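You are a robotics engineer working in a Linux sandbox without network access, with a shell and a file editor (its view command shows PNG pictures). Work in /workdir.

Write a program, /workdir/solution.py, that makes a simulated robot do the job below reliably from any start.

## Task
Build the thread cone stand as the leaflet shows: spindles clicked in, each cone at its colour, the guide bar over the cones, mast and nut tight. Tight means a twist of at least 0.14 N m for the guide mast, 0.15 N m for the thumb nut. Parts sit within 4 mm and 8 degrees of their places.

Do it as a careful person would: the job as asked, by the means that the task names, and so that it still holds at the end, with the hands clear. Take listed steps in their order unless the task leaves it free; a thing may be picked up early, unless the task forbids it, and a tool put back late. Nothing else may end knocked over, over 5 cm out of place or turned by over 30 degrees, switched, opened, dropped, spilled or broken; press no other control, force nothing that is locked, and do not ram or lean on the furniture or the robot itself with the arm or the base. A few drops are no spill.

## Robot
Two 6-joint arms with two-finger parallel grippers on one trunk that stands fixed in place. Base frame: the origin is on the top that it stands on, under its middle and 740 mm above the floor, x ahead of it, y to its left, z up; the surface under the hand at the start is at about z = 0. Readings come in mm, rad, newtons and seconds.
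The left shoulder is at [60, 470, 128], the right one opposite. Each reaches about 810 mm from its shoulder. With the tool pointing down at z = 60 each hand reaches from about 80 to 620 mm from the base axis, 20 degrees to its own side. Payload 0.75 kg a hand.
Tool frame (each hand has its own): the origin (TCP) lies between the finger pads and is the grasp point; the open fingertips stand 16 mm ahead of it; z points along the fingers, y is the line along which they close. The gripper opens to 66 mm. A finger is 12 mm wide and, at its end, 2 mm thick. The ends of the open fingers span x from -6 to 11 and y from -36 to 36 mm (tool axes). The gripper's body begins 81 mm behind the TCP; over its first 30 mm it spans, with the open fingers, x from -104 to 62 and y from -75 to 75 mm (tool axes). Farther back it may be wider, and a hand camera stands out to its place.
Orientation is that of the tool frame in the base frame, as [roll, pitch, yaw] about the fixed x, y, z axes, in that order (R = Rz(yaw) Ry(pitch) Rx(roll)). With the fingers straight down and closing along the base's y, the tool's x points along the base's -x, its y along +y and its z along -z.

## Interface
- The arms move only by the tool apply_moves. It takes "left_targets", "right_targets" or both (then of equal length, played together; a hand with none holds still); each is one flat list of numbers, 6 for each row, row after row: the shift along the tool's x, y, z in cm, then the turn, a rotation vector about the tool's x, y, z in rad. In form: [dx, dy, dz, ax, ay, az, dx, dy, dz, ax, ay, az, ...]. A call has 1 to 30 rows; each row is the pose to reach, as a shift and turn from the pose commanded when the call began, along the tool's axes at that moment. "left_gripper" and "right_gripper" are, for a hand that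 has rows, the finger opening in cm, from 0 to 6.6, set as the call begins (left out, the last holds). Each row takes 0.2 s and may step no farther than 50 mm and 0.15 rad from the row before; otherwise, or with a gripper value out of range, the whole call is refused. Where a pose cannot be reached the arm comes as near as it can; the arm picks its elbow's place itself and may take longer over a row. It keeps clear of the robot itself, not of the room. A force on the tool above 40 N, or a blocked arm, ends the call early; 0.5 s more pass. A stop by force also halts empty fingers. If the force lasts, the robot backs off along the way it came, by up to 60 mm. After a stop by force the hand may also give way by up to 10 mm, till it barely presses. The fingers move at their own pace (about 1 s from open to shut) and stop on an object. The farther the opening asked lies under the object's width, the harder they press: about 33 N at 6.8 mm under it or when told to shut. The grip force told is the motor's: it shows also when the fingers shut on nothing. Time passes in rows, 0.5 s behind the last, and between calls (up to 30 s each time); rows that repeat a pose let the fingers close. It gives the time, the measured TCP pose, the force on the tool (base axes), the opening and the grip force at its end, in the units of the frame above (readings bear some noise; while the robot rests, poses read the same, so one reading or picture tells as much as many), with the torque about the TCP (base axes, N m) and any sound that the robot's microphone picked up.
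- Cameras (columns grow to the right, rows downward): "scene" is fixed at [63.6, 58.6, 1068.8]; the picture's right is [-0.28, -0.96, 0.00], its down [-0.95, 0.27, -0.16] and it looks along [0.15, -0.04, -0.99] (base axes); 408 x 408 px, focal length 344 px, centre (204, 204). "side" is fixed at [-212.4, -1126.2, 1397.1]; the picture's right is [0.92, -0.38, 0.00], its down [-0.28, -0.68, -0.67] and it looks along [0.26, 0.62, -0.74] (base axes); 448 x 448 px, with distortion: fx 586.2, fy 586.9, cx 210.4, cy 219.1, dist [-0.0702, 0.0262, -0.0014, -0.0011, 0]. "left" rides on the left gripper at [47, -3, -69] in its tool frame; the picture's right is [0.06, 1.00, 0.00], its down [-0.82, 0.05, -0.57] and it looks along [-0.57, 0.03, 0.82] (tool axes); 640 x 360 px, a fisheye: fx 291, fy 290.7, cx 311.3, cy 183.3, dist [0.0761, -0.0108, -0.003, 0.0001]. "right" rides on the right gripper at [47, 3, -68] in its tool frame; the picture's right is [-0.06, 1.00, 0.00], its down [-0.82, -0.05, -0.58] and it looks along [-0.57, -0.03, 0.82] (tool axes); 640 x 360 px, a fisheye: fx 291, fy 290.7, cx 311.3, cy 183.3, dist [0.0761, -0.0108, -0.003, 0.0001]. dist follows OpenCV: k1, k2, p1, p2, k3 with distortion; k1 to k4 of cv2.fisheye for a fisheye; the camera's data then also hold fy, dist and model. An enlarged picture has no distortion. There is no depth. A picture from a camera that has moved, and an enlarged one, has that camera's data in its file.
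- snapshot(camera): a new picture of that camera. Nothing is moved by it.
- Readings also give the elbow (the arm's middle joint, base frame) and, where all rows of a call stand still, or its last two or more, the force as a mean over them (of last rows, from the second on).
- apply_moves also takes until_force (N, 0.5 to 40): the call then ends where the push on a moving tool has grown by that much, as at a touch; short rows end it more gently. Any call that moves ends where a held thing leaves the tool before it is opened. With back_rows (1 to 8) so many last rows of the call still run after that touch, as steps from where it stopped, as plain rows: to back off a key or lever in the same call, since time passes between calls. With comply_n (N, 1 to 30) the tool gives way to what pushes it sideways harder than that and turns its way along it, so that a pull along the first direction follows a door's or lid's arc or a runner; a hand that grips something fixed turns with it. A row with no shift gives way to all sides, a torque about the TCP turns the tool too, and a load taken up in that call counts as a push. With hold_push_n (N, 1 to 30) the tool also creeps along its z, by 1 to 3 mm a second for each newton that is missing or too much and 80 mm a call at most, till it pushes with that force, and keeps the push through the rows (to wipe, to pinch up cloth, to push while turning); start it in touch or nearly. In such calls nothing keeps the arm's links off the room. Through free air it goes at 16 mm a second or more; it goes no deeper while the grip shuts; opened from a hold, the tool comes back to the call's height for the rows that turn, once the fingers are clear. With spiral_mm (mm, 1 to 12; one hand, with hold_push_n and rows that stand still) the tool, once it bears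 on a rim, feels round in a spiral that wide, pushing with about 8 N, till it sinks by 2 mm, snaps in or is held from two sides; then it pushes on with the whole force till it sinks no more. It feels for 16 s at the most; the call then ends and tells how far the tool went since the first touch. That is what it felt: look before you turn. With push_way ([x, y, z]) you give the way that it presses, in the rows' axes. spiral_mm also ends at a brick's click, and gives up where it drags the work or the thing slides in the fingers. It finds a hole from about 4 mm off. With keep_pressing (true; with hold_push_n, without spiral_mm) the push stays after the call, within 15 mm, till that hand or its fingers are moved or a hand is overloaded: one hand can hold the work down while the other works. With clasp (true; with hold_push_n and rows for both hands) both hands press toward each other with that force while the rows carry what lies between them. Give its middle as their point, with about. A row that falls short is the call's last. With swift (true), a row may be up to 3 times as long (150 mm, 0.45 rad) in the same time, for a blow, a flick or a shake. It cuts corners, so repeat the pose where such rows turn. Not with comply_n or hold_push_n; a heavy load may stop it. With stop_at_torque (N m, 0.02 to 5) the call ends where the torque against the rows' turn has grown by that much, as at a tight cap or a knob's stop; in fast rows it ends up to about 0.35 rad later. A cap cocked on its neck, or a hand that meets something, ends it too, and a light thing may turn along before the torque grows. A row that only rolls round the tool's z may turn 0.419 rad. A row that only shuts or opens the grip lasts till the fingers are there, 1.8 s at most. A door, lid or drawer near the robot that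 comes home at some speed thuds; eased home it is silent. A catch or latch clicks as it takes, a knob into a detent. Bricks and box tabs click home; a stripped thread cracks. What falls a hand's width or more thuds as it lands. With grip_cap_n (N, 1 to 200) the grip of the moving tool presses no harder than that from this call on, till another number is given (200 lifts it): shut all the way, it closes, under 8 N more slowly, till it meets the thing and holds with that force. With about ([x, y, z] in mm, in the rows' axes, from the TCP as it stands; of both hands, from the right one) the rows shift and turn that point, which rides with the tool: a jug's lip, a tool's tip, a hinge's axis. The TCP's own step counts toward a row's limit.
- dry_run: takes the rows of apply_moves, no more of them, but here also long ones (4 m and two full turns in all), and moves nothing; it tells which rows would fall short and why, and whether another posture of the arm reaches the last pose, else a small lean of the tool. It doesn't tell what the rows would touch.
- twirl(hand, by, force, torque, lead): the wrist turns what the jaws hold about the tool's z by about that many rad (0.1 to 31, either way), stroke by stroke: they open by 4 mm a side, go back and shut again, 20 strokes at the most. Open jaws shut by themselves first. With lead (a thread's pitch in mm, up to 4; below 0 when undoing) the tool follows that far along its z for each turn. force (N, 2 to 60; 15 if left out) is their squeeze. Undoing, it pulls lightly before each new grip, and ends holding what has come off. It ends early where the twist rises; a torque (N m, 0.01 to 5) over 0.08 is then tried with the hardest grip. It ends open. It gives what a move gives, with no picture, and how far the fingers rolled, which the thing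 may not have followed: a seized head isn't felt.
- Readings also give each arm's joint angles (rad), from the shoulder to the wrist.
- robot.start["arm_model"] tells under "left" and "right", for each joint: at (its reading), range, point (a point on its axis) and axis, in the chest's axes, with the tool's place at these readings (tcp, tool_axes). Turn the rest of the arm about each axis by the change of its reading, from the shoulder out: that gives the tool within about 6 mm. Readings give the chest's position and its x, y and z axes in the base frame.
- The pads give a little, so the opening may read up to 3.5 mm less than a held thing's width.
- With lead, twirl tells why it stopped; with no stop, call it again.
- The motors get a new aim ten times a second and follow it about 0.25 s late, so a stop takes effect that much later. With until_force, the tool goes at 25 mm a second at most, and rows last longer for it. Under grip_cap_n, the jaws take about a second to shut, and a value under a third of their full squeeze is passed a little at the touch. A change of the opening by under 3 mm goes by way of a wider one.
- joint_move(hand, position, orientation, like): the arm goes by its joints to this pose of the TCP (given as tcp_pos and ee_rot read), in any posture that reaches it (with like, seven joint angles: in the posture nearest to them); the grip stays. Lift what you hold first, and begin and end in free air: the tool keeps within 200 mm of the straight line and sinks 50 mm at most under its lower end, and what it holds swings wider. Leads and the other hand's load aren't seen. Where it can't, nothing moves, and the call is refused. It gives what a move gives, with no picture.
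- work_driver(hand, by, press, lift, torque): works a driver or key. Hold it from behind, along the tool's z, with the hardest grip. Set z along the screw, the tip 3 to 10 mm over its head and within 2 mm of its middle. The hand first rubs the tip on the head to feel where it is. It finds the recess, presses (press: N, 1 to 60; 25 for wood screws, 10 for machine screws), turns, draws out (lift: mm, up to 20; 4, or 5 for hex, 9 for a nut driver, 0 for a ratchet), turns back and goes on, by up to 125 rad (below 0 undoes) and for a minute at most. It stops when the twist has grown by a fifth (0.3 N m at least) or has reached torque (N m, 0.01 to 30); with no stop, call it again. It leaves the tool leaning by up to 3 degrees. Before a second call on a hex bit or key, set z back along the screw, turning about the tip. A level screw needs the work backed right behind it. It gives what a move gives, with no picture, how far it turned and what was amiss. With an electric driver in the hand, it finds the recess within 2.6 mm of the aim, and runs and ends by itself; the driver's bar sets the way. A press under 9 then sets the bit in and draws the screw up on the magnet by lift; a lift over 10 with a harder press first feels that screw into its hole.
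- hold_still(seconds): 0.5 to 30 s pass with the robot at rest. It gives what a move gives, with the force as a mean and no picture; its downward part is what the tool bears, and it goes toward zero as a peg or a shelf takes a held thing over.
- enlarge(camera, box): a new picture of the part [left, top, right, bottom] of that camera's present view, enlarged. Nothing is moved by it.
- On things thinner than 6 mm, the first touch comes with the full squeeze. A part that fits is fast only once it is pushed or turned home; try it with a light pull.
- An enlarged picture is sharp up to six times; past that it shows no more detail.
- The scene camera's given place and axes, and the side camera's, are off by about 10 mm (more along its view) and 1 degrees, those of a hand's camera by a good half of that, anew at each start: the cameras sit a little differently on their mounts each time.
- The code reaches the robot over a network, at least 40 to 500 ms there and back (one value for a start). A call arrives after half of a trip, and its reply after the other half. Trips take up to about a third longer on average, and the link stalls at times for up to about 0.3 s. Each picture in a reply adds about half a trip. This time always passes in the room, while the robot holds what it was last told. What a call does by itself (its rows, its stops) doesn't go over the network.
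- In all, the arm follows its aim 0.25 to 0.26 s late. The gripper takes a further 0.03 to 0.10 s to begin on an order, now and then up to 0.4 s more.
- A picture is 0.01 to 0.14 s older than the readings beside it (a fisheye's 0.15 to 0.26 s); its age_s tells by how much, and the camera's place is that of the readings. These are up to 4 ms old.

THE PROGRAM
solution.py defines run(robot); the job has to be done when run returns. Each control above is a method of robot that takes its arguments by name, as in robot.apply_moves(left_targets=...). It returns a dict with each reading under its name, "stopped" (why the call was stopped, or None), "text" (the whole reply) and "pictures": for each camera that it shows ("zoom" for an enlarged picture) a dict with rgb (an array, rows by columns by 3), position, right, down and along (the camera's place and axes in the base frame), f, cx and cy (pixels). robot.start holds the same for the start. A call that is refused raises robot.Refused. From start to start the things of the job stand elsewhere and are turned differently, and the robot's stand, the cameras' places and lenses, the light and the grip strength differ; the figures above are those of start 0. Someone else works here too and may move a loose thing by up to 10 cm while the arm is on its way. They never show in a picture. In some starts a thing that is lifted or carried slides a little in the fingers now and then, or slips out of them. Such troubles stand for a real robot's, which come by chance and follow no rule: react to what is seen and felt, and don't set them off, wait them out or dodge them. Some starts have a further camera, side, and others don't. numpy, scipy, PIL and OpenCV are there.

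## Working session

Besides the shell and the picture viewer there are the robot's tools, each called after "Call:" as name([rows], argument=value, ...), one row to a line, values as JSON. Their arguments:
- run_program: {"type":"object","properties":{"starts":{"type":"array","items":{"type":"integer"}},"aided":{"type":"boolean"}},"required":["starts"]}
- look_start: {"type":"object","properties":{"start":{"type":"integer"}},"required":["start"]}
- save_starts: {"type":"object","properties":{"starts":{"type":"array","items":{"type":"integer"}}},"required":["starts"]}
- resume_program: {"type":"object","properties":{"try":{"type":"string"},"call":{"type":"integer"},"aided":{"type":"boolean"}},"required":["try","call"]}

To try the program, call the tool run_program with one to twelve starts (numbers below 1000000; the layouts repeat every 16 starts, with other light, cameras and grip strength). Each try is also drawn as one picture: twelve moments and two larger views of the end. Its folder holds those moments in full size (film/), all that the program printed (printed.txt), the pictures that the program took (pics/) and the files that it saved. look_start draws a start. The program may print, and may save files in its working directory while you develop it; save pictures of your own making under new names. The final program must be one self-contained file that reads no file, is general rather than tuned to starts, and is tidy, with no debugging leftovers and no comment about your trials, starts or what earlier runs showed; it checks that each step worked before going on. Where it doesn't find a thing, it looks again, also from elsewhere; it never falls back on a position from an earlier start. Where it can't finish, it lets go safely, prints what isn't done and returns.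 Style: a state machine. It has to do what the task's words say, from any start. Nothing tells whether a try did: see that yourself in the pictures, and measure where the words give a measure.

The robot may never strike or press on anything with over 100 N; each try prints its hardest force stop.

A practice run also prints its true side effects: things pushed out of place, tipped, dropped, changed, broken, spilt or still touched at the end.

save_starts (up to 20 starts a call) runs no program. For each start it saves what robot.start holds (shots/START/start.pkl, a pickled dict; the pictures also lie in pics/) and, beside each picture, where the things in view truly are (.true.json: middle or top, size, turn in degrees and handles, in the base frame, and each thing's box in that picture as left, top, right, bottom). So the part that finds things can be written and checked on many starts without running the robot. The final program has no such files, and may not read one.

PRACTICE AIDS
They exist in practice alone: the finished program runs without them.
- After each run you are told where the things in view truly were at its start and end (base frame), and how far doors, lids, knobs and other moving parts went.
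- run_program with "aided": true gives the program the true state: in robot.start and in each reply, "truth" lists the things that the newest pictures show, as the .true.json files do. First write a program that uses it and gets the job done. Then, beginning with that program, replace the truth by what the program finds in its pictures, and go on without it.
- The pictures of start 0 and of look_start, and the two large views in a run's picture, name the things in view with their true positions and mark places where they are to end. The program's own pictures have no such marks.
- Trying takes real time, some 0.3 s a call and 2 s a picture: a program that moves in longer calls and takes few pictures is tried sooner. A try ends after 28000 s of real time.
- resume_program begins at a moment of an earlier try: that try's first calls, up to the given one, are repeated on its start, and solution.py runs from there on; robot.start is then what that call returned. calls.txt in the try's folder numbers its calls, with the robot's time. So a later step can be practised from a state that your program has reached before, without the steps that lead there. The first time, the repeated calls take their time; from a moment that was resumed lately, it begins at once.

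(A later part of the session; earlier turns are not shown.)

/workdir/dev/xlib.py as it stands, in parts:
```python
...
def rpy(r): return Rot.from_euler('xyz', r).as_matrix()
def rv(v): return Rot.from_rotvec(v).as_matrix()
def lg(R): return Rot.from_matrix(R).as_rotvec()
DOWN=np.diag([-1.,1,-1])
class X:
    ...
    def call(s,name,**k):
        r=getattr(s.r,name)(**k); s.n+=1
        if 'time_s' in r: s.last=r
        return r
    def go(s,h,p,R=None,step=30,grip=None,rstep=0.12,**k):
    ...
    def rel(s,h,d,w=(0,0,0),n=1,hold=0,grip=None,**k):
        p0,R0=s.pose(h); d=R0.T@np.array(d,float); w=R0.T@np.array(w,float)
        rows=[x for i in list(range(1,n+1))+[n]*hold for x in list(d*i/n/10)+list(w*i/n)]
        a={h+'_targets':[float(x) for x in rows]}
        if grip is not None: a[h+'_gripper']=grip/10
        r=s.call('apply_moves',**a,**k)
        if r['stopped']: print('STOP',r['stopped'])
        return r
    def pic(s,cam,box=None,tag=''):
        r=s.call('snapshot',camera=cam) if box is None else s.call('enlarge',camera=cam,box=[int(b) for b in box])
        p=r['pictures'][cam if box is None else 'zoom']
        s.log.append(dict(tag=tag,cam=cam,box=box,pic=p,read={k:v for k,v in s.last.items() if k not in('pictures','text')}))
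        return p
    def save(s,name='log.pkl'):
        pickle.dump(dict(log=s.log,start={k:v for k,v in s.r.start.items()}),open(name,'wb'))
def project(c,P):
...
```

View /workdir/tmp/a.png

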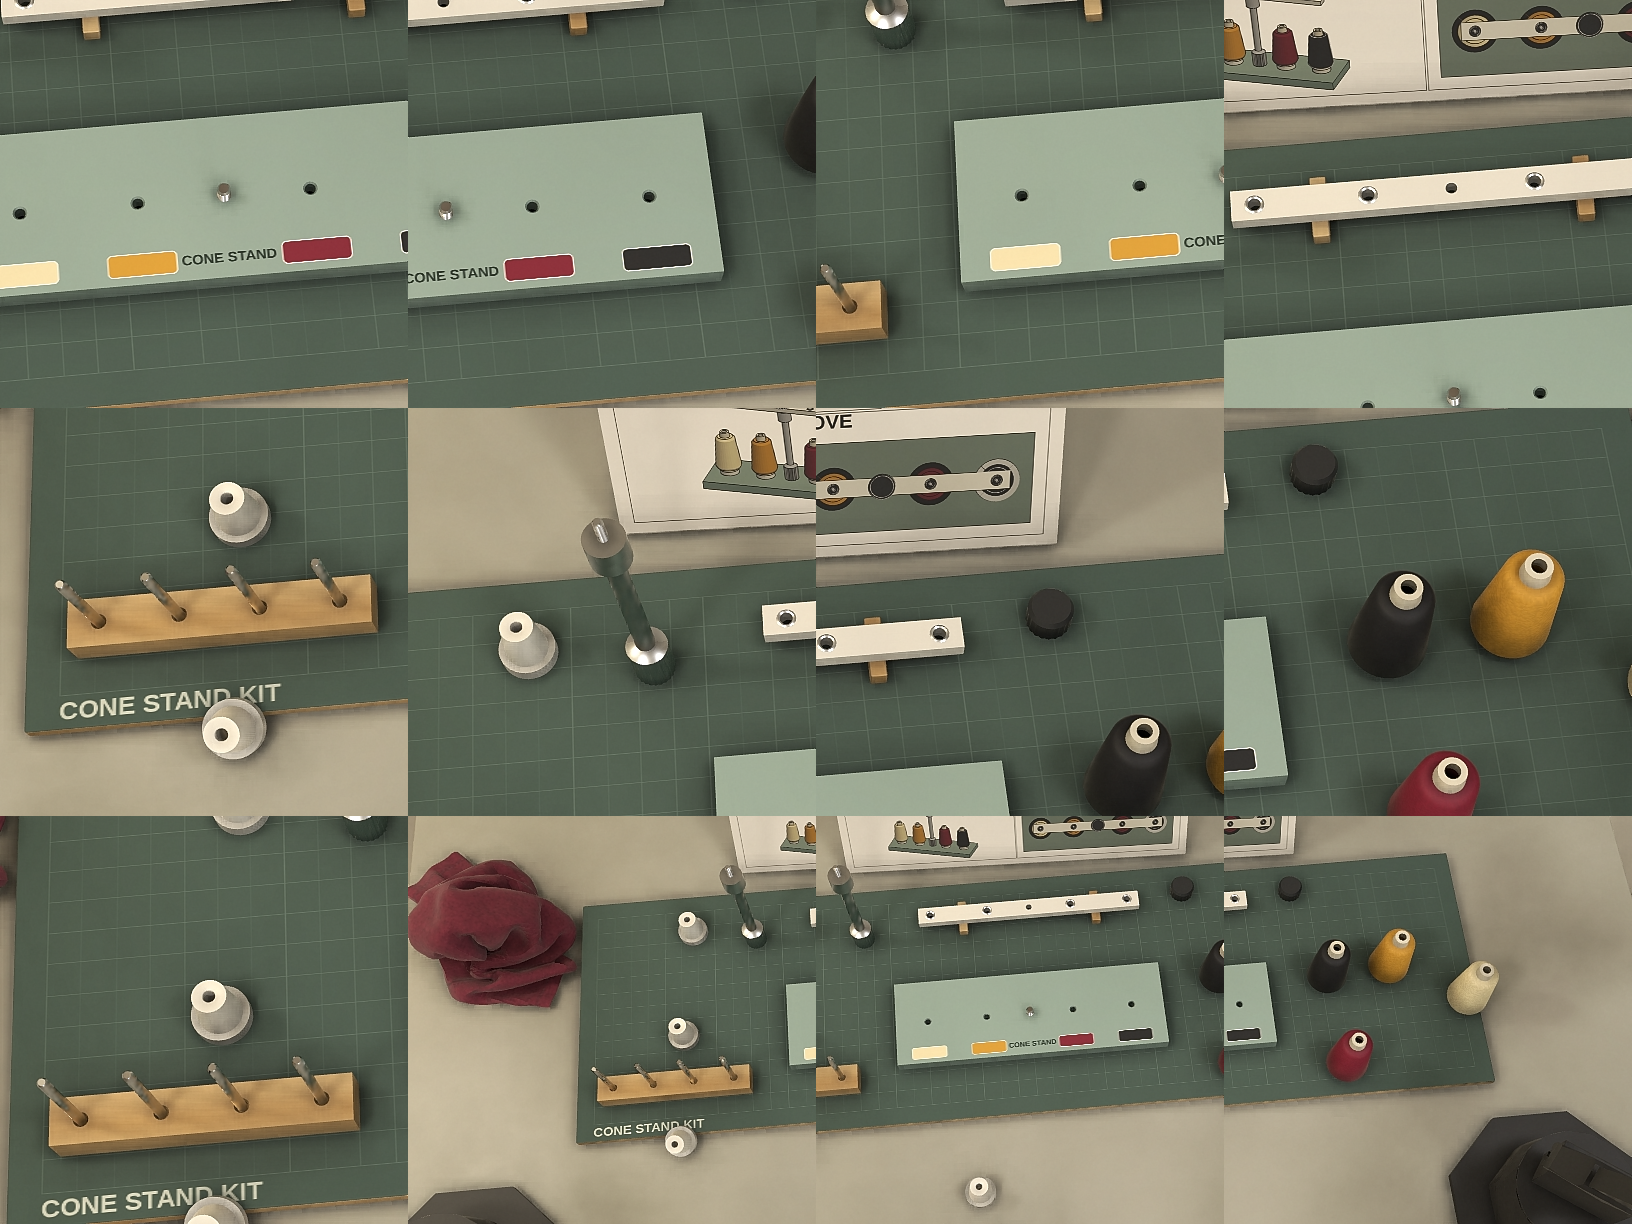

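```bash
cd /workdir/dev; cat > e3.py <<'E'
def ori(yaw,lean,ldir):
    # tool down, turned by yaw about vertical; the wrist leans towards ldir
    a=np.radians(ldir); ax=np.array([-np.sin(a),np.cos(a),0])
    return rv(ax*np.radians(lean))@rv([0,0,np.radians(yaw)])@DOWN
def run(robot):
    x=X(robot); rng=np.random.default_rng(1)
    B=[t for t in robot.start.get('truth',[]) if t['name']=='steel spindle']
    s=np.array([t['centre'] for t in B]); bx=s[:,0].mean()+60; by=s[:,1].min()-217
    x.go('left',[250,520,300],DOWN); x.go('right',[290,-100,300],DOWN); x.go('right',[250,-560,300],DOWN)
    steps=[]
    for h,sg in (('right',-1),('left',1)):
        x.go(h,[bx-30,by+sg*150,290],DOWN)
        for i in range(16):
            yaw=[0,0,0,45,90,90,-45,-90,-90,0,0,0,45,-45,0,0][i]
            lean=[0,0,0,0,0,0,0,0,0,25,40,30,30,30,0,0][i]
            ld=[0,0,0,0,0,0,0,0,0,sg*90,sg*120,180,sg*135,sg*135,0,0][i]
            z=[250,180,110,150,130,200,150,130,200,150,130,150,150,150,150,220][i]
            P=[bx+rng.uniform(-60,-10),by+sg*rng.uniform(10,60),z]
            R=ori(yaw,lean,ld)
            x.go(h,P,R); r=x.go(h,P,R); x.call('hold_still',seconds=.5)
            x.pic(h,tag=f'{i}')
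            if i in (2,4): x.pic(h,[190,0,430,200],tag=f'{i}z')
        P=[bx-20,by+sg*50,150]; x.go(h,P,DOWN)
        for ax in range(3):
            for d in [1]*6+[-1]*10+[1]*4:
                v=np.zeros(3); v[ax]=d; r=x.rel(h,v)
                steps.append((h,ax,d,r[h+'_tcp_pos'],r[h+'_ee_rot'],r[h+'_wrist_force'],r[h+'_joint angles']))
        x.go(h,[bx-30,by+sg*150,290],DOWN)
        x.go(h,[250,sg*540,300],DOWN)
    pickle.dump(steps,open('steps.pkl','wb'))
    x.save()
E
cat xlib.py e3.py > ../solution.py
```

```text
(no output)
```

Call:
run_program(starts=[8,4,10], aided=true)

```text
start 8: the program ran to its end; ended at 267 s after 263 calls; force stops 0; side effects: none; picture: runs/006_start8/film.png
truly, at the start (base frame, mm): cone adapter middle [192.0, 242.0, 22.0], turned 37.0 degrees; cone adapter middle [120.0, 32.0, 17.0], turned -35.0 degrees; cone adapter middle [456.0, 225.0, 26.0], turned 64.0 degrees; cone adapter middle [322.0, 237.0, 26.0], turned 7.0 degrees; overlocker cone middle [308.0, -424.0, 50.0], turned -70.0 degrees; overlocker cone middle [356.0, -339.0, 50.0], turned -69.0 degrees; overlocker cone middle [240.0, -272.0, 50.0], turned -136.0 degrees; overlocker cone middle [350.0, -265.0, 50.0], turned -90.0 degrees; thread guide bar middle [455.0, -50.0, 24.0], turned -90.0 degrees; steel spindle middle [260.0, 312.0, 53.0], turned -90.0 degrees; steel spindle middle [260.0, 267.0, 53.0], turned -90.0 degrees; steel spindle middle [260.0, 222.0, 53.0], turned -90.0 degrees; steel spindle middle [260.0, 177.0, 53.0], turned -90.0 degrees; guide mast middle [440.0, 150.0, 93.0], turned -90.0 degrees; thumb nut middle [469.0, -238.0, 17.0], turned 47.0 degrees; red top middle [476.0, 468.0, 32.0], its own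 corners (two of the hem, then the upper outer ends) [[480.0, 389.0, 1.0], [472.0, 461.0, 1.0], [574.0, 517.0, 1.0], [399.0, 413.0, 1.0]], the middle of its top edge [498.0, 552.0, 5.0], 21% lying open
truly, at the end (base frame, mm): cone adapter middle [192.0, 242.0, 22.0], turned 37.0 degrees; cone adapter middle [120.0, 32.0, 17.0], turned -35.0 degrees; cone adapter middle [456.0, 225.0, 26.0], turned 64.0 degrees; cone adapter middle [322.0, 237.0, 26.0], turned 7.0 degrees; overlocker cone middle [308.0, -424.0, 50.0], turned -70.0 degrees; overlocker cone middle [356.0, -339.0, 50.0], turned -69.0 degrees; overlocker cone middle [240.0, -272.0, 50.0], turned -136.0 degrees; overlocker cone middle [350.0, -265.0, 50.0], turned -90.0 degrees; thread guide bar middle [455.0, -50.0, 24.0], turned -90.0 degrees; steel spindle middle [260.0, 312.0, 53.0], turned -90.0 degrees; steel spindle middle [260.0, 267.0, 53.0], turned -90.0 degrees; steel spindle middle [260.0, 222.0, 53.0], turned -90.0 degrees; steel spindle middle [260.0, 177.0, 53.0], turned -90.0 degrees; guide mast middle [440.0, 150.0, 93.0], turned -90.0 degrees; thumb nut middle [469.0, -238.0, 17.0], turned 47.0 degrees; red top middle [476.0, 468.0, 32.0], its own corners (two of the hem, then the upper outer ends) [[480.0, 389.0, 1.0], [472.0, 461.0, 1.0], [574.0, 517.0, 1.0], [399.0, 413.0, 1.0]], the middle of its top edge [498.0, 552.0, 5.0], 21% lying open

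start 4: the program ran to its end; ended at 324 s after 263 calls; force stops 0; side effects: none; picture: runs/006_start4/film.png
truly, at the start (base frame, mm): cone adapter middle [491.0, 309.0, 26.0], turned -25.0 degrees; cone adapter middle [343.0, 454.0, 26.0], turned 137.0 degrees; cone adapter middle [340.0, 389.0, 26.0], turned 25.0 degrees; cone adapter middle [115.0, 344.0, 17.0], turned -176.0 degrees; overlocker cone middle [123.0, -311.0, 41.0], turned -87.0 degrees; overlocker cone middle [365.0, -244.0, 50.0], turned -22.0 degrees; overlocker cone middle [282.0, -202.0, 50.0], turned 35.0 degrees; overlocker cone middle [350.0, -165.0, 50.0], turned -90.0 degrees; thread guide bar middle [455.0, 50.0, 24.0], turned -90.0 degrees; steel spindle middle [260.0, 412.0, 53.0], turned -90.0 degrees; steel spindle middle [260.0, 367.0, 53.0], turned -90.0 degrees; steel spindle middle [260.0, 322.0, 53.0], turned -90.0 degrees; steel spindle middle [260.0, 277.0, 53.0], turned -90.0 degrees; guide mast middle [440.0, 250.0, 93.0], turned -90.0 degrees; thumb nut middle [475.0, -138.0, 17.0], turned -176.0 degrees; cone stand base middle [320.0, 60.0, 23.0], turned -90.0 degrees
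truly, at the end (base frame, mm): cone adapter middle [491.0, 309.0, 26.0], turned -25.0 degrees; cone adapter middle [343.0, 454.0, 26.0], turned 137.0 degrees; cone adapter middle [340.0, 389.0, 26.0], turned 25.0 degrees; cone adapter middle [115.0, 344.0, 17.0], turned -176.0 degrees; overlocker cone middle [123.0, -311.0, 41.0], turned -87.0 degrees; overlocker cone middle [365.0, -244.0, 50.0], turned -22.0 degrees; overlocker cone middle [282.0, -202.0, 50.0], turned 35.0 degrees; overlocker cone middle [350.0, -165.0, 50.0], turned -90.0 degrees; thread guide bar middle [455.0, 50.0, 24.0], turned -90.0 degrees; steel spindle middle [260.0, 412.0, 53.0], turned -90.0 degrees; steel spindle middle [260.0, 367.0, 53.0], turned -90.0 degrees; steel spindle middle [260.0, 322.0, 53.0], turned -90.0 degrees; steel spindle middle [260.0, 277.0, 53.0], turned -90.0 degrees; guide mast middle [440.0, 250.0, 93.0], turned -90.0 degrees; thumb nut middle [475.0, -138.0, 17.0], turned -176.0 degrees; red top middle [476.0, 568.0, 32.0], its own corners (two of the hem, then the upper outer ends) [[480.0, 489.0, 1.0], [472.0, 561.0, 1.0], [574.0, 617.0, 1.0], [399.0, 513.0, 1.0]], the middle of its top edge [498.0, 652.0, 5.0], 21% lying open

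start 10: the program ran to its end; ended at 300 s after 263 calls; force stops 0; side effects: none; picture: runs/006_start10/film.png
truly, at the start (base frame, mm): cone adapter middle [360.0, 287.0, 26.0], turned 116.0 degrees; cone adapter middle [316.0, 116.0, 26.0], turned 86.0 degrees; cone adapter middle [161.0, 198.0, 26.0], turned -61.0 degrees; cone adapter middle [161.0, 295.0, 26.0], turned -136.0 degrees; overlocker cone middle [200.0, -441.0, 50.0], turned -104.0 degrees; overlocker cone middle [286.0, -469.0, 50.0], turned -56.0 degrees; overlocker cone middle [178.0, -310.0, 50.0], turned 171.0 degrees; overlocker cone middle [315.0, -296.0, 50.0], turned 149.0 degrees; thread guide bar middle [405.0, -100.0, 24.0], turned -90.0 degrees; steel spindle middle [210.0, 262.0, 53.0], turned -90.0 degrees; steel spindle middle [210.0, 217.0, 53.0], turned -90.0 degrees; steel spindle middle [210.0, 172.0, 53.0], turned -90.0 degrees; steel spindle middle [210.0, 127.0, 53.0], turned -90.0 degrees; guide mast middle [390.0, 100.0, 93.0], turned -90.0 degrees; thumb nut middle [362.0, -233.0, 17.0], turned -70.0 degrees; red top middle [426.0, 418.0, 32.0], its own corners (two of the hem, then the upper outer ends) [[430.0, 339.0, 1.0], [422.0, 411.0, 1.0], [524.0, 467.0, 1.0], [349.0, 363.0, 1.0]], the middle of its top edge [448.0, 502.0, 5.0], 21% lying open
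truly, at the end (base frame, mm): cone adapter middle [360.0, 287.0, 26.0], turned 116.0 degrees; cone adapter middle [316.0, 116.0, 26.0], turned 86.0 degrees; cone adapter middle [161.0, 198.0, 26.0], turned -61.0 degrees; cone adapter middle [161.0, 295.0, 26.0], turned -136.0 degrees; overlocker cone middle [200.0, -441.0, 50.0], turned -104.0 degrees; overlocker cone middle [286.0, -469.0, 50.0], turned -56.0 degrees; overlocker cone middle [178.0, -310.0, 50.0], turned 171.0 degrees; overlocker cone middle [315.0, -296.0, 50.0], turned 149.0 degrees; thread guide bar middle [405.0, -100.0, 24.0], turned -90.0 degrees; steel spindle middle [210.0, 262.0, 53.0], turned -90.0 degrees; steel spindle middle [210.0, 217.0, 53.0], turned -90.0 degrees; steel spindle middle [210.0, 172.0, 53.0], turned -90.0 degrees; steel spindle middle [210.0, 127.0, 53.0], turned -90.0 degrees; guide mast middle [390.0, 100.0, 93.0], turned -90.0 degrees; thumb nut middle [362.0, -233.0, 17.0], turned -70.0 degrees; red top middle [426.0, 418.0, 32.0], its own corners (two of the hem, then the upper outer ends) [[430.0, 339.0, 1.0], [422.0, 411.0, 1.0], [524.0, 467.0, 1.0], [349.0, 363.0, 1.0]], the middle of its top edge [448.0, 502.0, 5.0], 21% lying open
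```

```bash
cd /workdir; cat > dev/v4.py <<'E'
import sys; sys.path.insert(0,'/workdir/dev')
from xlib import *
L=pickle.load(open('/workdir/runs/006_start8/log.pkl','rb'))['log']
ims=[]
for e in L:
    if e['tag'] in ('1','2','4','7','10') and (e['cam']=='right' or e['tag'] in ('1','2','10','4')):
        c=e['pic']; im=c['rgb'][:,:,::-1].copy()
        for dy in (-120,-50,0,50,120):
            cv2.circle(im,tuple(project(c,np.array([320,-40+dy,25.]))[0].astype(int)),3,(0,0,255),1)
        ims.append(im)
cv2.imwrite('/workdir/tmp/a.png',np.vstack([np.hstack(ims[i:i+3]) for i in (0,3,6)]))
S=pickle.load(open('/workdir/runs/006_start8/steps.pkl','rb'))
np.set_printoptions(linewidth=200,precision=1,suppress=True)
for k in range(0,120,20):
    P=np.array([s[3] for s in S[k:k+20]]); F=np.array([s[5] for s in S[k:k+20]]); ax=S[k][1]
    print(S[k][0],ax,(P-P[0])[:,ax],'cross',np.ptp(P,axis=0)); print('   F',F[:,ax])
E
python3 dev/v4.py
```

```text
right 0 [ 0.   1.   2.   2.4  3.2  3.8  4.   4.   3.7  3.7  1.8  1.6  0.6 -0.5 -1.9 -3.2 -3.4 -3.4 -3.4 -2.6] cross [7.4 1.8 2.9]
   F [ 3.4  1.9  0.9  1.3 -0.2 -1.  -0.8  0.7  1.5  2.3  4.1  4.4  4.8  5.2  5.3  5.3  3.5  2.4  1.6  0.8]
right 1 [ 0.   1.4  1.5  3.1  3.7  4.1  4.3  4.3  4.3  4.2  3.7  2.9  1.8 -0.1 -0.8 -2.6 -2.8 -2.8 -2.4 -1. ] cross [2.4 7.1 8.4]
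   F [ 1.2 -1.8 -0.2 -3.1 -4.2 -4.6 -1.9 -0.1  2.2  1.9  3.5  4.2  5.4  6.3  6.1  7.3  3.1  0.9 -0.9 -2.6]
right 2 [0.  0.5 1.5 2.9 3.7 4.  4.5 4.7 4.9 5.  4.6 3.3 3.1 1.3 0.7 0.5 0.5 0.5 0.7 1.1] cross [0.8 1.9 5. ]
   F [-2.2 -2.2 -1.7 -2.4 -2.5 -2.7 -2.1 -1.  -0.4 -0.9  1.1  2.8  1.9  2.1  1.3  1.3  0.8 -2.7 -1.4 -2.8]
left 0 [ 0.   1.1  1.5  2.6  3.3  3.8  3.9  3.9  3.8  2.7  2.6  1.3  0.3 -0.6 -1.5 -2.2 -2.3 -2.4 -2.5 -1.4] cross [6.4 2.7 3.4]
   F [ 5.7  5.5  3.   2.3  2.1  2.1  2.   5.3  5.7  6.4  5.4  5.8  4.8  5.8  6.1  4.6  4.   3.4  0.7 -2. ]
left 1 [ 0.   0.8  1.   1.9  2.8  4.3  4.6  4.4  4.3  3.7  2.7  1.6  0.7  0.  -0.5 -1.5 -1.6 -1.7 -1.6 -0.8] cross [ 2.2  6.3 17.1]
   F [ -4.8 -10.9 -10.5 -10.6 -11.1 -10.8  -3.1  -4.2   1.8   4.    6.4   7.5   8.2   8.8   9.4   9.7   5.4   0.9  -5.2  -5.1]
left 2 [ 0.  -0.7 -0.8 -0.7 -0.8 -0.6 -0.3  0.2  0.3  0.4  0.  -0.7 -2.5 -3.9 -4.3 -5.5 -5.6 -5.7 -5.6 -5.6] cross [0.8 1.5 6.1]
   F [ 2.9  3.2 -0.1 -1.5 -1.6 -1.7 -3.8 -1.9 -0.7  0.2  2.2  2.2  2.2  3.5  3.2  2.8  2.7 -1.3 -0.9 -3. ]
```

View /workdir/tmp/a.png

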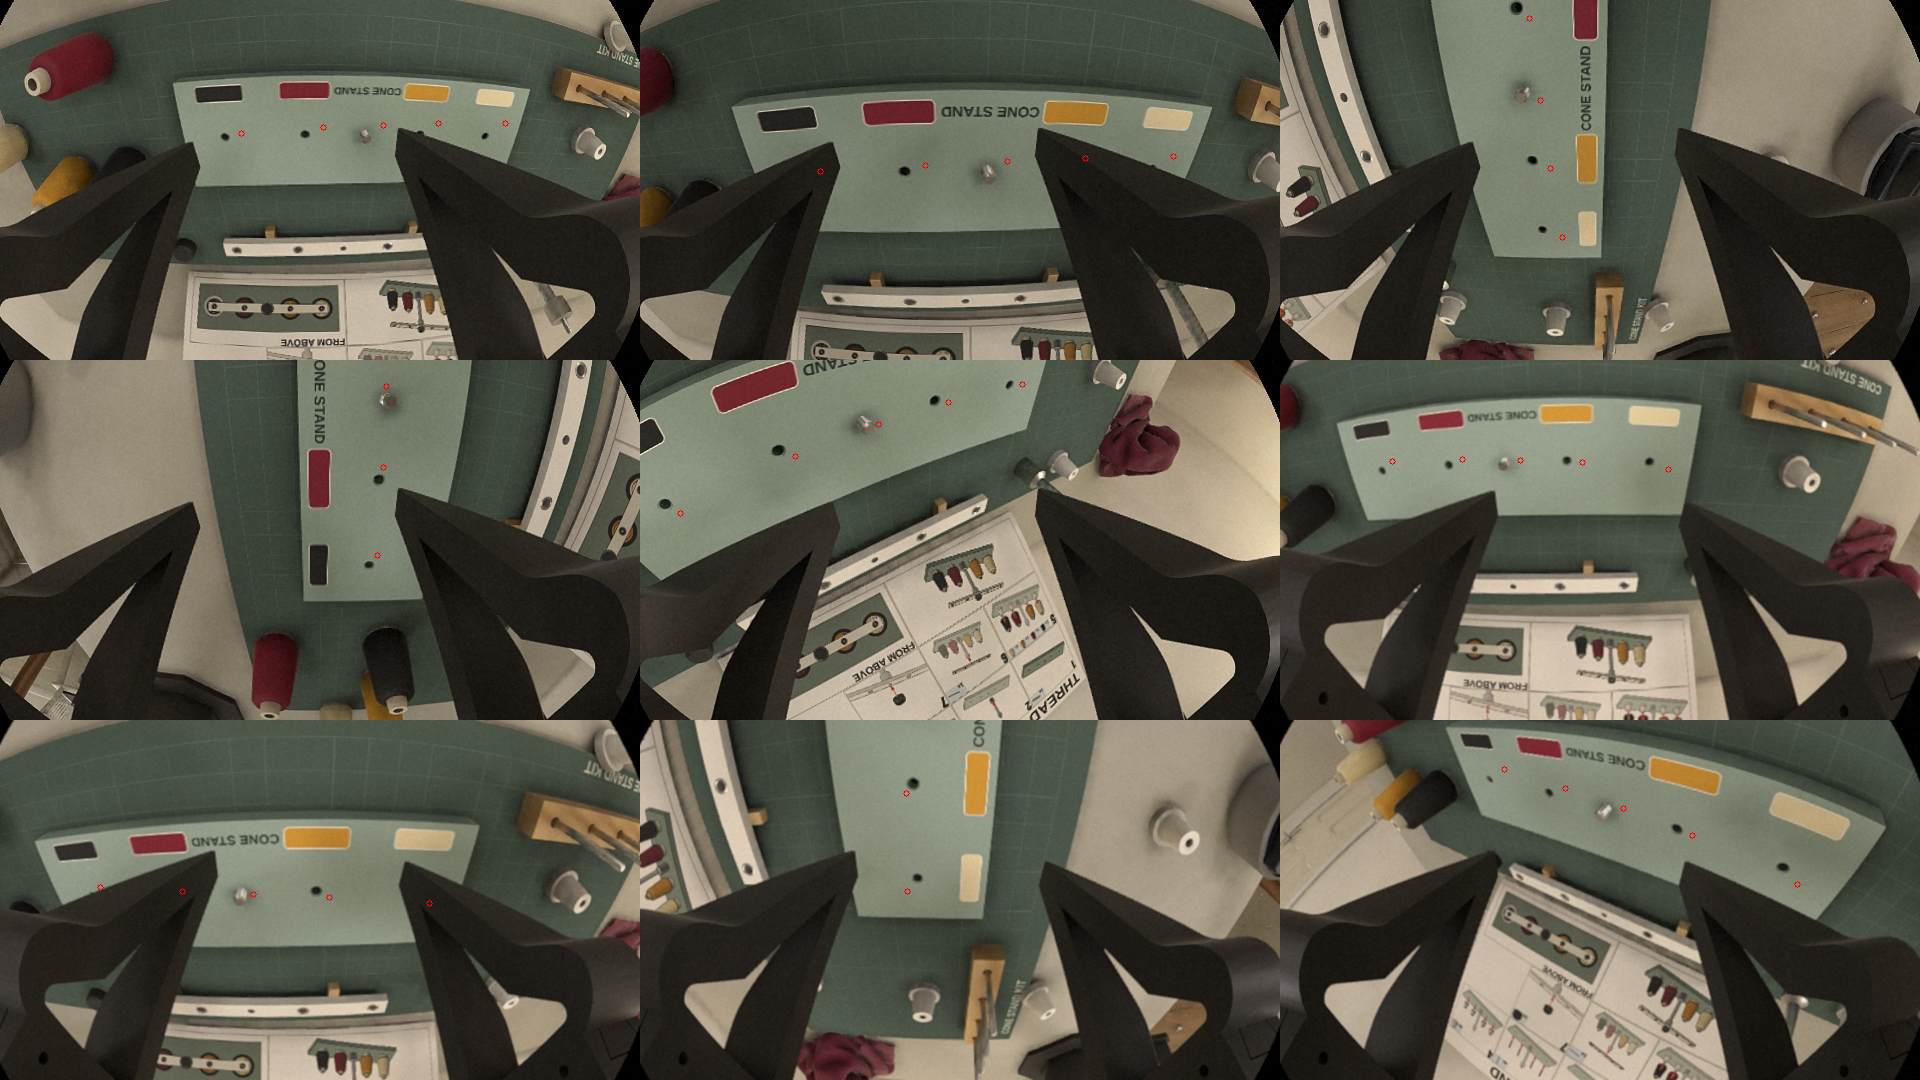

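```bash
cd /workdir; cat > dev/v5.py <<'E'
import sys; sys.path.insert(0,'/workdir/dev')
from xlib import *
from scipy.optimize import least_squares
np.set_printoptions(linewidth=200,precision=3,suppress=True)
S=pickle.load(open('/workdir/runs/006_start8/steps.pkl','rb'))
for s in S[78:102:2]: print(s[1],s[2],s[3],s[4],s[6])
L=pickle.load(open('/workdir/runs/005_start8/log.pkl','rb'))['log']
# corners in picture 13 (index), manual
c=L[13]['pic']
uv=np.array([[894.5-816,984-816],[1158.5-816,963-816],[1169-816,1042-816],[898-816,1064.5-816]])
P=np.array([[370,115,25],[370,-195,25],[270,-195,25],[270,115,25.]])
def cam(c,x):
    R=rv(x[:3]); d=dict(c)
    for k in('right','down','along'): d[k]=R@c[k]
    d['position']=c['position']+x[3:]; return d
r=least_squares(lambda x:np.r_[(project(cam(c,x),P)-uv).ravel()/.5,x[3:]/10,x[:3]/.02],np.zeros(6)); print(r.x,r.fun)
def rect(c,z,x0,x1,y0,y1,s):
    xx,yy=np.meshgrid(np.arange(x1,x0,-1/s),np.arange(y1,y0,-1/s),indexing='ij')
    uv=project(c,np.c_[xx.ravel(),yy.ravel(),np.full(xx.size,z)]).reshape(xx.shape+(2,)).astype(np.float32)
    return cv2.remap(c['rgb'][:,:,::-1],uv[...,0],uv[...,1],cv2.INTER_CUBIC)
def mosaic(idx,*a):
    out=None
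    for i in idx:
        im=rect(cam(L[i]['pic'],r.x),*a)
        if out is None: out=im
        else:
            m=cv2.erode((im.sum(2)>0).astype(np.uint8),np.ones((7,7)))>0; out[m]=im[m]
    return out
a=mosaic([3,4,5],25,260,380,-200,120,5)
for y in range(-150,151,10):
    cv2.line(a,(int((160-y)*5),570),(int((160-y)*5),600 if y%50==0 else 580),(0,0,255),1)
for x in range(-50,51,10):
    cv2.line(a,(0,int((60-x)*5)),(15,int((60-x)*5)),(0,0,255),1)
b=mosaic([12,13,14,3,4,5,7,8,9,10,11],9,170,540,-470,410,1600/880)
b=np.clip((b.astype(float)-40)*2.5,0,255).astype(np.uint8)
s=1600/880
for y in range(-400,441,20):
    cv2.line(b,(int((450-y)*s),0),(int((450-y)*s),30 if y%100==0 else 12),(0,0,255),1)
for x in range(-140,221,20):
    cv2.line(b,(0,int((220-x)*s)),(30 if x%100==0 else 12,int((220-x)*s)),(0,0,255),1)
cv2.imwrite('/workdir/tmp/a.png',np.vstack([a[:,:1600],b[:,:1600]]))
E
python3 dev/v5.py
```

```text
0 1 [297.4, 11.2, 151.0] [-3.14, -0.001, -3.142] [1.093, 0.59, 0.0, 0.958, 0.002, 1.592, 1.091]
1 1 [298.6, 11.7, 152.0] [-3.138, 0.0, 3.141] [1.089, 0.59, 0.0, 0.958, 0.002, 1.592, 1.089]
1 1 [298.8, 12.7, 150.6] [-3.141, -0.002, 3.142] [1.089, 0.588, 0.0, 0.963, 0.002, 1.59, 1.087]
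1 1 [299.3, 14.5, 150.6] [-3.139, -0.002, 3.142] [1.086, 0.581, 0.0, 0.976, 0.002, 1.585, 1.086]
1 -1 [299.1, 16.3, 151.0] [-3.139, 0.0, 3.142] [1.086, 0.574, 0.0, 0.986, 0.002, 1.58, 1.084]
1 -1 [299.3, 16.0, 151.6] [-3.138, 0.0, -3.142] [1.086, 0.572, 0.0, 0.986, 0.002, 1.58, 1.084]
1 -1 [300.1, 14.4, 156.0] [-3.13, 0.003, 3.141] [1.086, 0.572, 0.0, 0.972, 0.002, 1.585, 1.084]
1 -1 [300.5, 12.4, 162.9] [-3.119, 0.01, 3.14] [1.086, 0.572, 0.0, 0.949, 0.002, 1.595, 1.084]
1 -1 [300.2, 11.2, 165.8] [-3.114, 0.012, 3.141] [1.087, 0.572, 0.0, 0.941, 0.002, 1.599, 1.086]
1 1 [300.3, 10.1, 167.1] [-3.112, 0.014, -3.142] [1.089, 0.574, 0.0, 0.932, 0.002, 1.604, 1.087]
1 1 [300.2, 10.1, 166.6] [-3.114, 0.014, -3.142] [1.089, 0.576, 0.0, 0.932, 0.002, 1.602, 1.087]
2 1 [299.4, 11.0, 163.5] [-3.119, 0.011, 3.141] [1.089, 0.576, 0.0, 0.942, 0.002, 1.599, 1.087]
[  0.001   0.003   0.019   5.916   1.425 -15.678] [ 0.445  0.063 -0.547 -0.24   0.117  0.208 -0.032 -0.038  0.592  0.142 -1.568  0.043  0.125  0.962]
```

View /workdir/tmp/a.png

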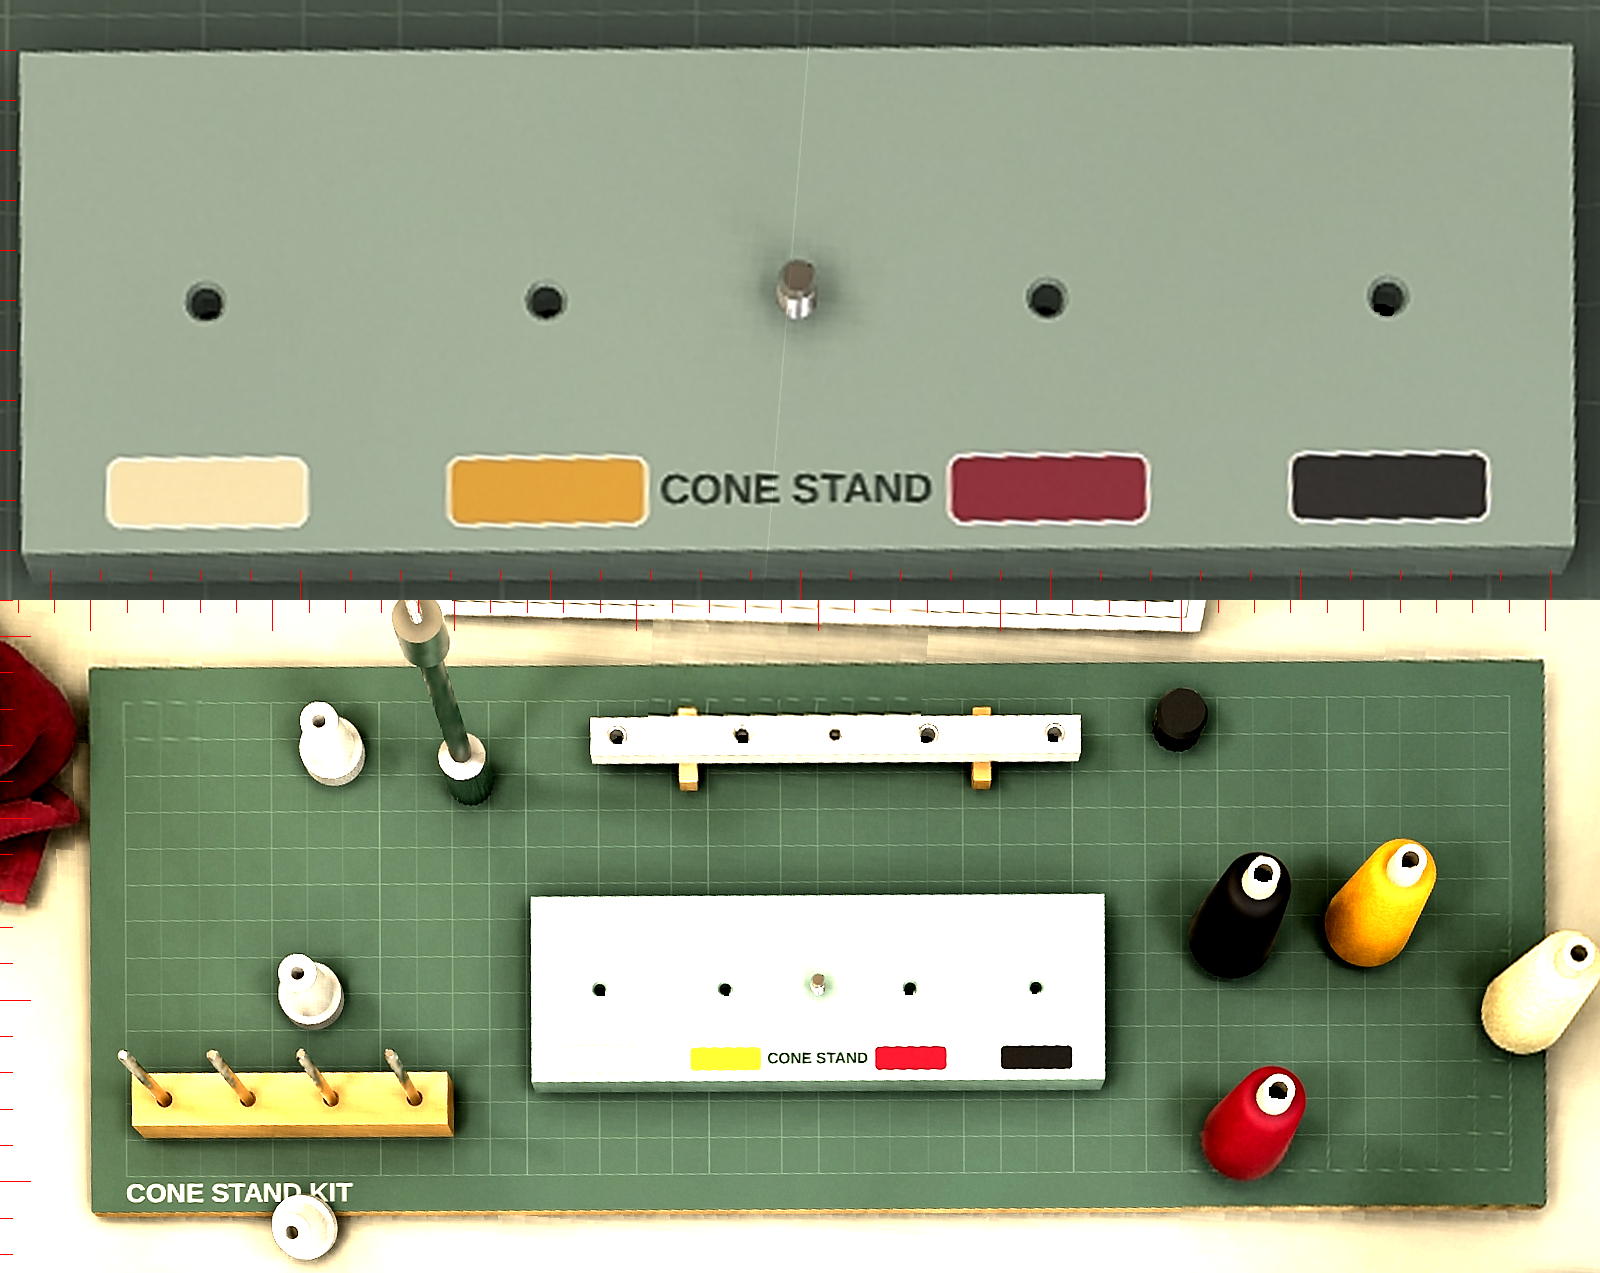

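```bash
cd /workdir/dev; cat > trk.py <<'E'
from xlib import *
from scipy.ndimage import gaussian_filter1d
from scipy.optimize import least_squares
np.set_printoptions(linewidth=200,precision=2,suppress=True)
def camR(c): 
    R=np.c_[c['right'],c['down'],c['along']]; u,_,v=np.linalg.svd(R); return u@v
def moved(c,x):
    R=rv(x[:3])@camR(c); d=dict(c); d['right'],d['down'],d['along']=R.T; d['position']=c['position']+x[3:6]; return d
G=dict(h=25.,gx=0.,gy=0.,x0=-120.,x1=180.)
def model(B,G=G):
    # a, b endpoints; kind: 0 ridge, 1 step bright on the left of a->b ; group
    S=[]
    def line(a,b,kind,grp,step):
        a,b=np.array(a,float),np.array(b,float); n=max(1,int(round(np.linalg.norm(b-a)/step)))
        for i in range(n): S.append((a+(b-a)*(i+.1)/n,a+(b-a)*(i+.9)/n,kind,grp))
    h=G['h']; C=[(50,-155,h),(50,155,h),(-50,155,h),(-50,-155,h)]
    for i in range(4): line(C[i],C[(i+1)%4],1,0,14)
    C=[(G['x0'],-400,9),(G['x0'],400,9),(G['x1'],400,9),(G['x1'],-400,9)]
    for i in range(4): line(C[i],C[(i+1)%4],1,1,25)
    for x in range(-100,161,20): line((x+G['gx'],-380,9),(x+G['gx'],380,9),0,2,20)
    for y in range(-380,381,20): line((-100,y+G['gy'],9),(160,y+G['gy'],9),0,2,20)
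    for y in (-118,-50):
        for a,b in (((-31.7,y+17,h),(-31.7,y-17,h)),((-44.3,y-17,h),(-44.3,y+17,h)),((-42,y+19.3,h),(-34,y+19.3,h)),((-34,y-19.3,h),(-42,y-19.3,h))): line(a,b,1,3,12)
    A=np.array([s[0] for s in S]);Bb=np.array([s[1] for s in S]); o=np.array([B[0],B[1],0])
    return A+o,Bb+o,np.array([s[2] for s in S]),np.array([s[3] for s in S])
def measure(c,M,W,B):
    A,Bb,kind,grp=M; g=c['rgb'].astype(np.float32)[...,1]; H,Wd=g.shape
    t=np.linspace(0,1,9)[None,:,None]; P=A[:,None]*(1-t)+Bb[:,None]*t
    uv=project(c,P.reshape(-1,3)).reshape(len(A),9,2)
    mid=P[:,4]; v=mid-c['position']
    ok=(uv[...,0].min(1)>3)&(uv[...,0].max(1)<Wd-4)&(uv[...,1].min(1)>3)&(uv[...,1].max(1)<H-4)&(v@c['along']>0.3*np.linalg.norm(v,axis=1))
    q=mid-v*((mid[:,2]-25)/v[:,2])[:,None]
    for w in (q,mid): ok&=~((grp==2)&(np.abs(w[:,0]-B[0])<58)&(np.abs(w[:,1]-B[1])<163))
    d=uv[:,-1]-uv[:,0]; ln=np.linalg.norm(d,axis=1); ok&=ln>4
    i=np.nonzero(ok)[0]; uv=uv[i]; d=d[i]/ln[i,None]; n=np.c_[d[:,1],-d[:,0]]
    off=np.arange(-W-4,W+4.01,.5)
    pts=(uv[:,:,None,:]+n[:,None,None,:]*off[None,None,:,None]).astype(np.float32)
    pr=cv2.remap(np.log(g+8),pts[...,0].reshape(len(i),-1),pts[...,1].reshape(len(i),-1),cv2.INTER_LINEAR,borderMode=cv2.BORDER_REPLICATE).reshape(len(i),9,-1).mean(1)
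    r1=gaussian_filter1d(pr,2.,axis=1,order=1)*2; r2=-gaussian_filter1d(pr,2.2,axis=1,order=2)*4
    flat=np.abs(gaussian_filter1d(pr,3.5,axis=1,order=1))*2
    R=np.where(kind[i,None]==1,r1,np.where(flat<.015,r2,0))[:,8:-8]
    return i,mid[i],uv[:,4],n,off[8:-8],R
def jac(c,P,n):
    u0=project(c,P); J=np.zeros((len(P),6))
    for k in range(6):
        e=np.zeros(6); e[k]=1e-4 if k<3 else 1e-2
        J[:,k]=((project(moved(c,e),P)-u0)*n).sum(1)/e[k]
    return J
def locate(c,M,B,coarse=True):
    kind,grp=M[2],M[3]
    if coarse:
        i,P,uv,n,off,R=measure(c,M,45,B); k=(kind[i]==1); J=jac(c,P[k],n[k])[:,:3]
        Rk=gaussian_filter1d(np.clip(R[k],0,.08),4,axis=1)
        a=np.radians(np.arange(-7,7.01,.5)); Wg=np.stack(np.meshgrid(a,a,a),-1).reshape(-1,3)
        idx=np.clip(np.round((Wg@J.T+45)*2).astype(int),0,len(off)-1)
        sc=Rk[np.arange(k.sum())[None],idx].sum(1); c=moved(c,np.r_[Wg[sc.argmax()],0,0,0])
    for W,s,use in ((12,4,0),(8,2,0),(5,1,0),(4,1,1),(2.5,.5,1),(2,.4,1)):
        i,P,uv,n,off,R=measure(c,M,W,B)
        j=R[:,1:-1].argmax(1)+1; ar=np.arange(len(i)); y0,y1,y2=R[ar,j-1],R[ar,j],R[ar,j+1]
        ok=(y1>y0)&(y1>=y2)&np.where(kind[i]==1,y1>.04,(y1>.012)&(use>0))
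        d=off[j]+.25*(y0-y2)/np.minimum(y0-2*y1+y2,-1e-9)
        i,P,uv,n,d=i[ok],P[ok],uv[ok],n[ok],d[ok]; J=jac(c,P,n); x=np.zeros(6); w=np.ones(len(d))
        for it in range(12):
            Hm=(J*w[:,None]).T@J/s**2+np.diag([1/.05**2]*3+[1/10**2]*3); x=np.linalg.solve(Hm,(J*w[:,None]).T@d/s**2)
            r=d-J@x; w=1/(1+(r/s)**2)**2
        c=moved(c,x)
    return c,dict(i=i,P=P,uv=uv+n*d[:,None],n=n,r=r,w=w,cov=np.linalg.inv(Hm))
def draw(c,info,s=1):
    im=cv2.resize(c['rgb'][:,:,::-1],None,fx=s,fy=s)
    for u,w in zip(info['uv'],info['w']): cv2.circle(im,tuple(((u+.5)*s).astype(int)),2,(0,255,0) if w>.3 else (0,0,255),-1)
    return im
E
cat > v6.py <<'E'
from trk import *
res={};ims=[]
for st,B in ((8,(320,-40)),(4,(320,60)),(10,(270,-90))):
    L=pickle.load(open(f'/workdir/runs/006_start{st}/log.pkl','rb'))['log']; M=model(B)
    for e in L:
        if e['box'] is not None: continue
        c,info=locate(e['pic'],M,B); h=e['cam']
        R=rpy(e['read'][h+'_ee_rot']); dR=camR(c)@camR(e['pic']).T; g=info['w']>.3
        if st==8: print(st,h,e['tag'],np.bincount(M[3][info['i'][g]],minlength=4),'%.2f'%np.std(info['r'][g]),'rot w',np.degrees(lg(dR)),'tool',np.degrees(R.T@lg(dR)),'pos',c['position']-e['pic']['position'])
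        res[st,h,e['tag']]=(e,c,info,B)
        if st==8 and e['tag'] in('1','4','10'): ims.append(draw(c,info))
pickle.dump(res,open('/workdir/tmp/res.pkl','wb'))
cv2.imwrite('/workdir/tmp/a.png',np.vstack([np.hstack(ims[:3]),np.hstack(ims[3:6])]))
E
time python3 v6.py
```

```text
8 right 0 [54 14 58 10] 0.17 rot w [1.48 2.   3.64] tool [-1.47  2.   -3.64] pos [5.01 4.16 0.42]
8 right 1 [18 18 37  0] 0.20 rot w [1.11 2.53 2.63] tool [-1.11  2.55 -2.61] pos [2.77 3.23 7.69]
8 right 2 [26 11 36  0] 0.18 rot w [0.26 6.99 2.68] tool [-0.26  6.98 -2.72] pos [12.79 -9.66 17.36]
8 right 3 [17  5 38  2] 0.18 rot w [1.89 2.82 3.22] tool [-3.33  0.65 -3.23] pos [  3.86 -16.35  -0.2 ]
8 right 4 [11 11 46  1] 0.19 rot w [1.44 1.65 4.13] tool [-1.65 -1.45 -4.12] pos [-0.99 -0.46 -2.09]
8 right 5 [17  6 21  0] 0.15 rot w [-4.67  4.61  1.69] tool [-4.59  4.69 -1.69] pos [ 8.82 -5.92  9.39]
8 right 6 [27 19 32  4] 0.17 rot w [1.51 1.75 3.33] tool [ 0.19  2.33 -3.32] pos [  4.62 -16.5    1.39]
8 right 7 [ 6 18 11  6] 0.13 rot w [0.6  3.59 3.49] tool [ 3.61  0.6  -3.47] pos [10.73 10.85  6.43]
8 right 8 [14 13 32  4] 0.18 rot w [0.84 2.4  2.68] tool [ 2.36  0.82 -2.72] pos [8.73 5.82 0.15]
8 right 9 [46  3 32 15] 0.18 rot w [ 1.45 -0.45  2.48] tool [-1.45  0.66 -2.43] pos [2.21 5.4  2.31]
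8 right 10 [ 5 14 29  1] 0.15 rot w [ 0.43 -1.29  2.73] tool [-1.42  0.42 -2.67] pos [1.72 2.29 1.3 ]
8 right 11 [26 11 26  0] 0.14 rot w [-2.7   4.64  0.89] tool [ 1.88  4.64 -2.14] pos [16.05 12.72 -0.84]
8 right 12 [ 9 22 82  0] 0.14 rot w [ 0.05 -0.74  2.6 ] tool [-0.88 -0.55 -2.49] pos [-7.89  4.73 -1.35]
8 right 13 [30 20 36  6] 0.14 rot w [-0.18  0.55  2.5 ] tool [ 0.53  1.49 -2.02] pos [5.41 5.29 4.05]
8 right 14 [ 4  3 40  1] 0.18 rot w [2.54 2.09 1.16] tool [-2.54  2.08 -1.16] pos [-10.85   1.46  -1.85]
8 right 15 [18  4 38  0] 0.20 rot w [-4.56  2.07  3.16] tool [ 4.57  2.07 -3.15] pos [ 4.26 -3.27 -1.27]
8 left 0 [43 15 29  5] 0.15 rot w [ 3.28  1.38 -1.41] tool [-3.29  1.37  1.41] pos [4.79 3.25 3.32]
8 left 1 [42 16 29  6] 0.18 rot w [ 3.25  0.98 -2.06] tool [-3.25  0.96  2.06] pos [4.68 2.95 4.97]
8 left 2 [39  4 51  0] 0.17 rot w [ 3.06  0.06 -2.44] tool [-3.04  0.11  2.46] pos [1.91 5.05 4.08]
8 left 3 [24 25 20  0] 0.12 rot w [ 2.73  1.85 -2.15] tool [-3.24 -0.66  2.15] pos [ 3.19 -2.88  9.97]
8 left 4 [12 14 28  0] 0.18 rot w [ 2.88  0.93 -1.5 ] tool [-0.92 -2.88  1.51] pos [ 5.26 -3.06  1.33]
8 left 5 [ 8 21 68  0] 0.16 rot w [ 2.84 -0.17 -1.61] tool [ 0.16 -2.84  1.62] pos [-4.65 -2.33  0.86]
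8 left 6 [33 27 28  1] 0.16 rot w [ 2.9   0.7  -2.26] tool [-1.53  2.57  2.26] pos [6.57 7.59 6.09]
8 left 7 [34  9 25  4] 0.15 rot w [ 2.77  0.36 -2.48] tool [0.4  2.76 2.5 ] pos [9.9  6.46 5.55]
8 left 8 [ 3  3 15  0] 0.16 rot w [  0.26  -0.32 -10.14] tool [-0.34  0.26 10.14] pos [11.62 -4.4   3.63]
8 left 9 [45 14 22  6] 0.17 rot w [ 2.72  0.06 -3.06] tool [-2.71  1.38  2.74] pos [2.32 6.72 0.52]
8 left 10 [50  6 25  0] 0.14 rot w [ 3.63 -1.24 -2.08] tool [-2.61  0.52  3.46] pos [ 0.7   5.87 -2.9 ]
8 left 11 [26 16 23  5] 0.17 rot w [ 3.81 -0.48 -0.54] tool [-3.02 -0.44  2.39] pos [0.98 2.59 2.74]
8 left 12 [20  1 31  0] 0.16 rot w [ 4.61  2.93 -1.39] tool [-5.32 -0.38  1.79] pos [11.89 -3.83  5.9 ]
8 left 13 [16 35 19  0] 0.11 rot w [ 3.59  0.3  -1.75] tool [-1.11  2.76  2.68] pos [  4.33 -11.23   8.7 ]
8 left 14 [42 17 42  1] 0.19 rot w [ 2.81  0.37 -2.16] tool [-2.82  0.36  2.14] pos [2.55 5.78 3.85]
8 left 15 [52 16 30  6] 0.16 rot w [ 3.01  1.17 -1.86] tool [-3.01  1.18  1.85] pos [6.   4.16 4.01]
real	0m18.449s
user	0m27.227s
sys	0m1.026s
```

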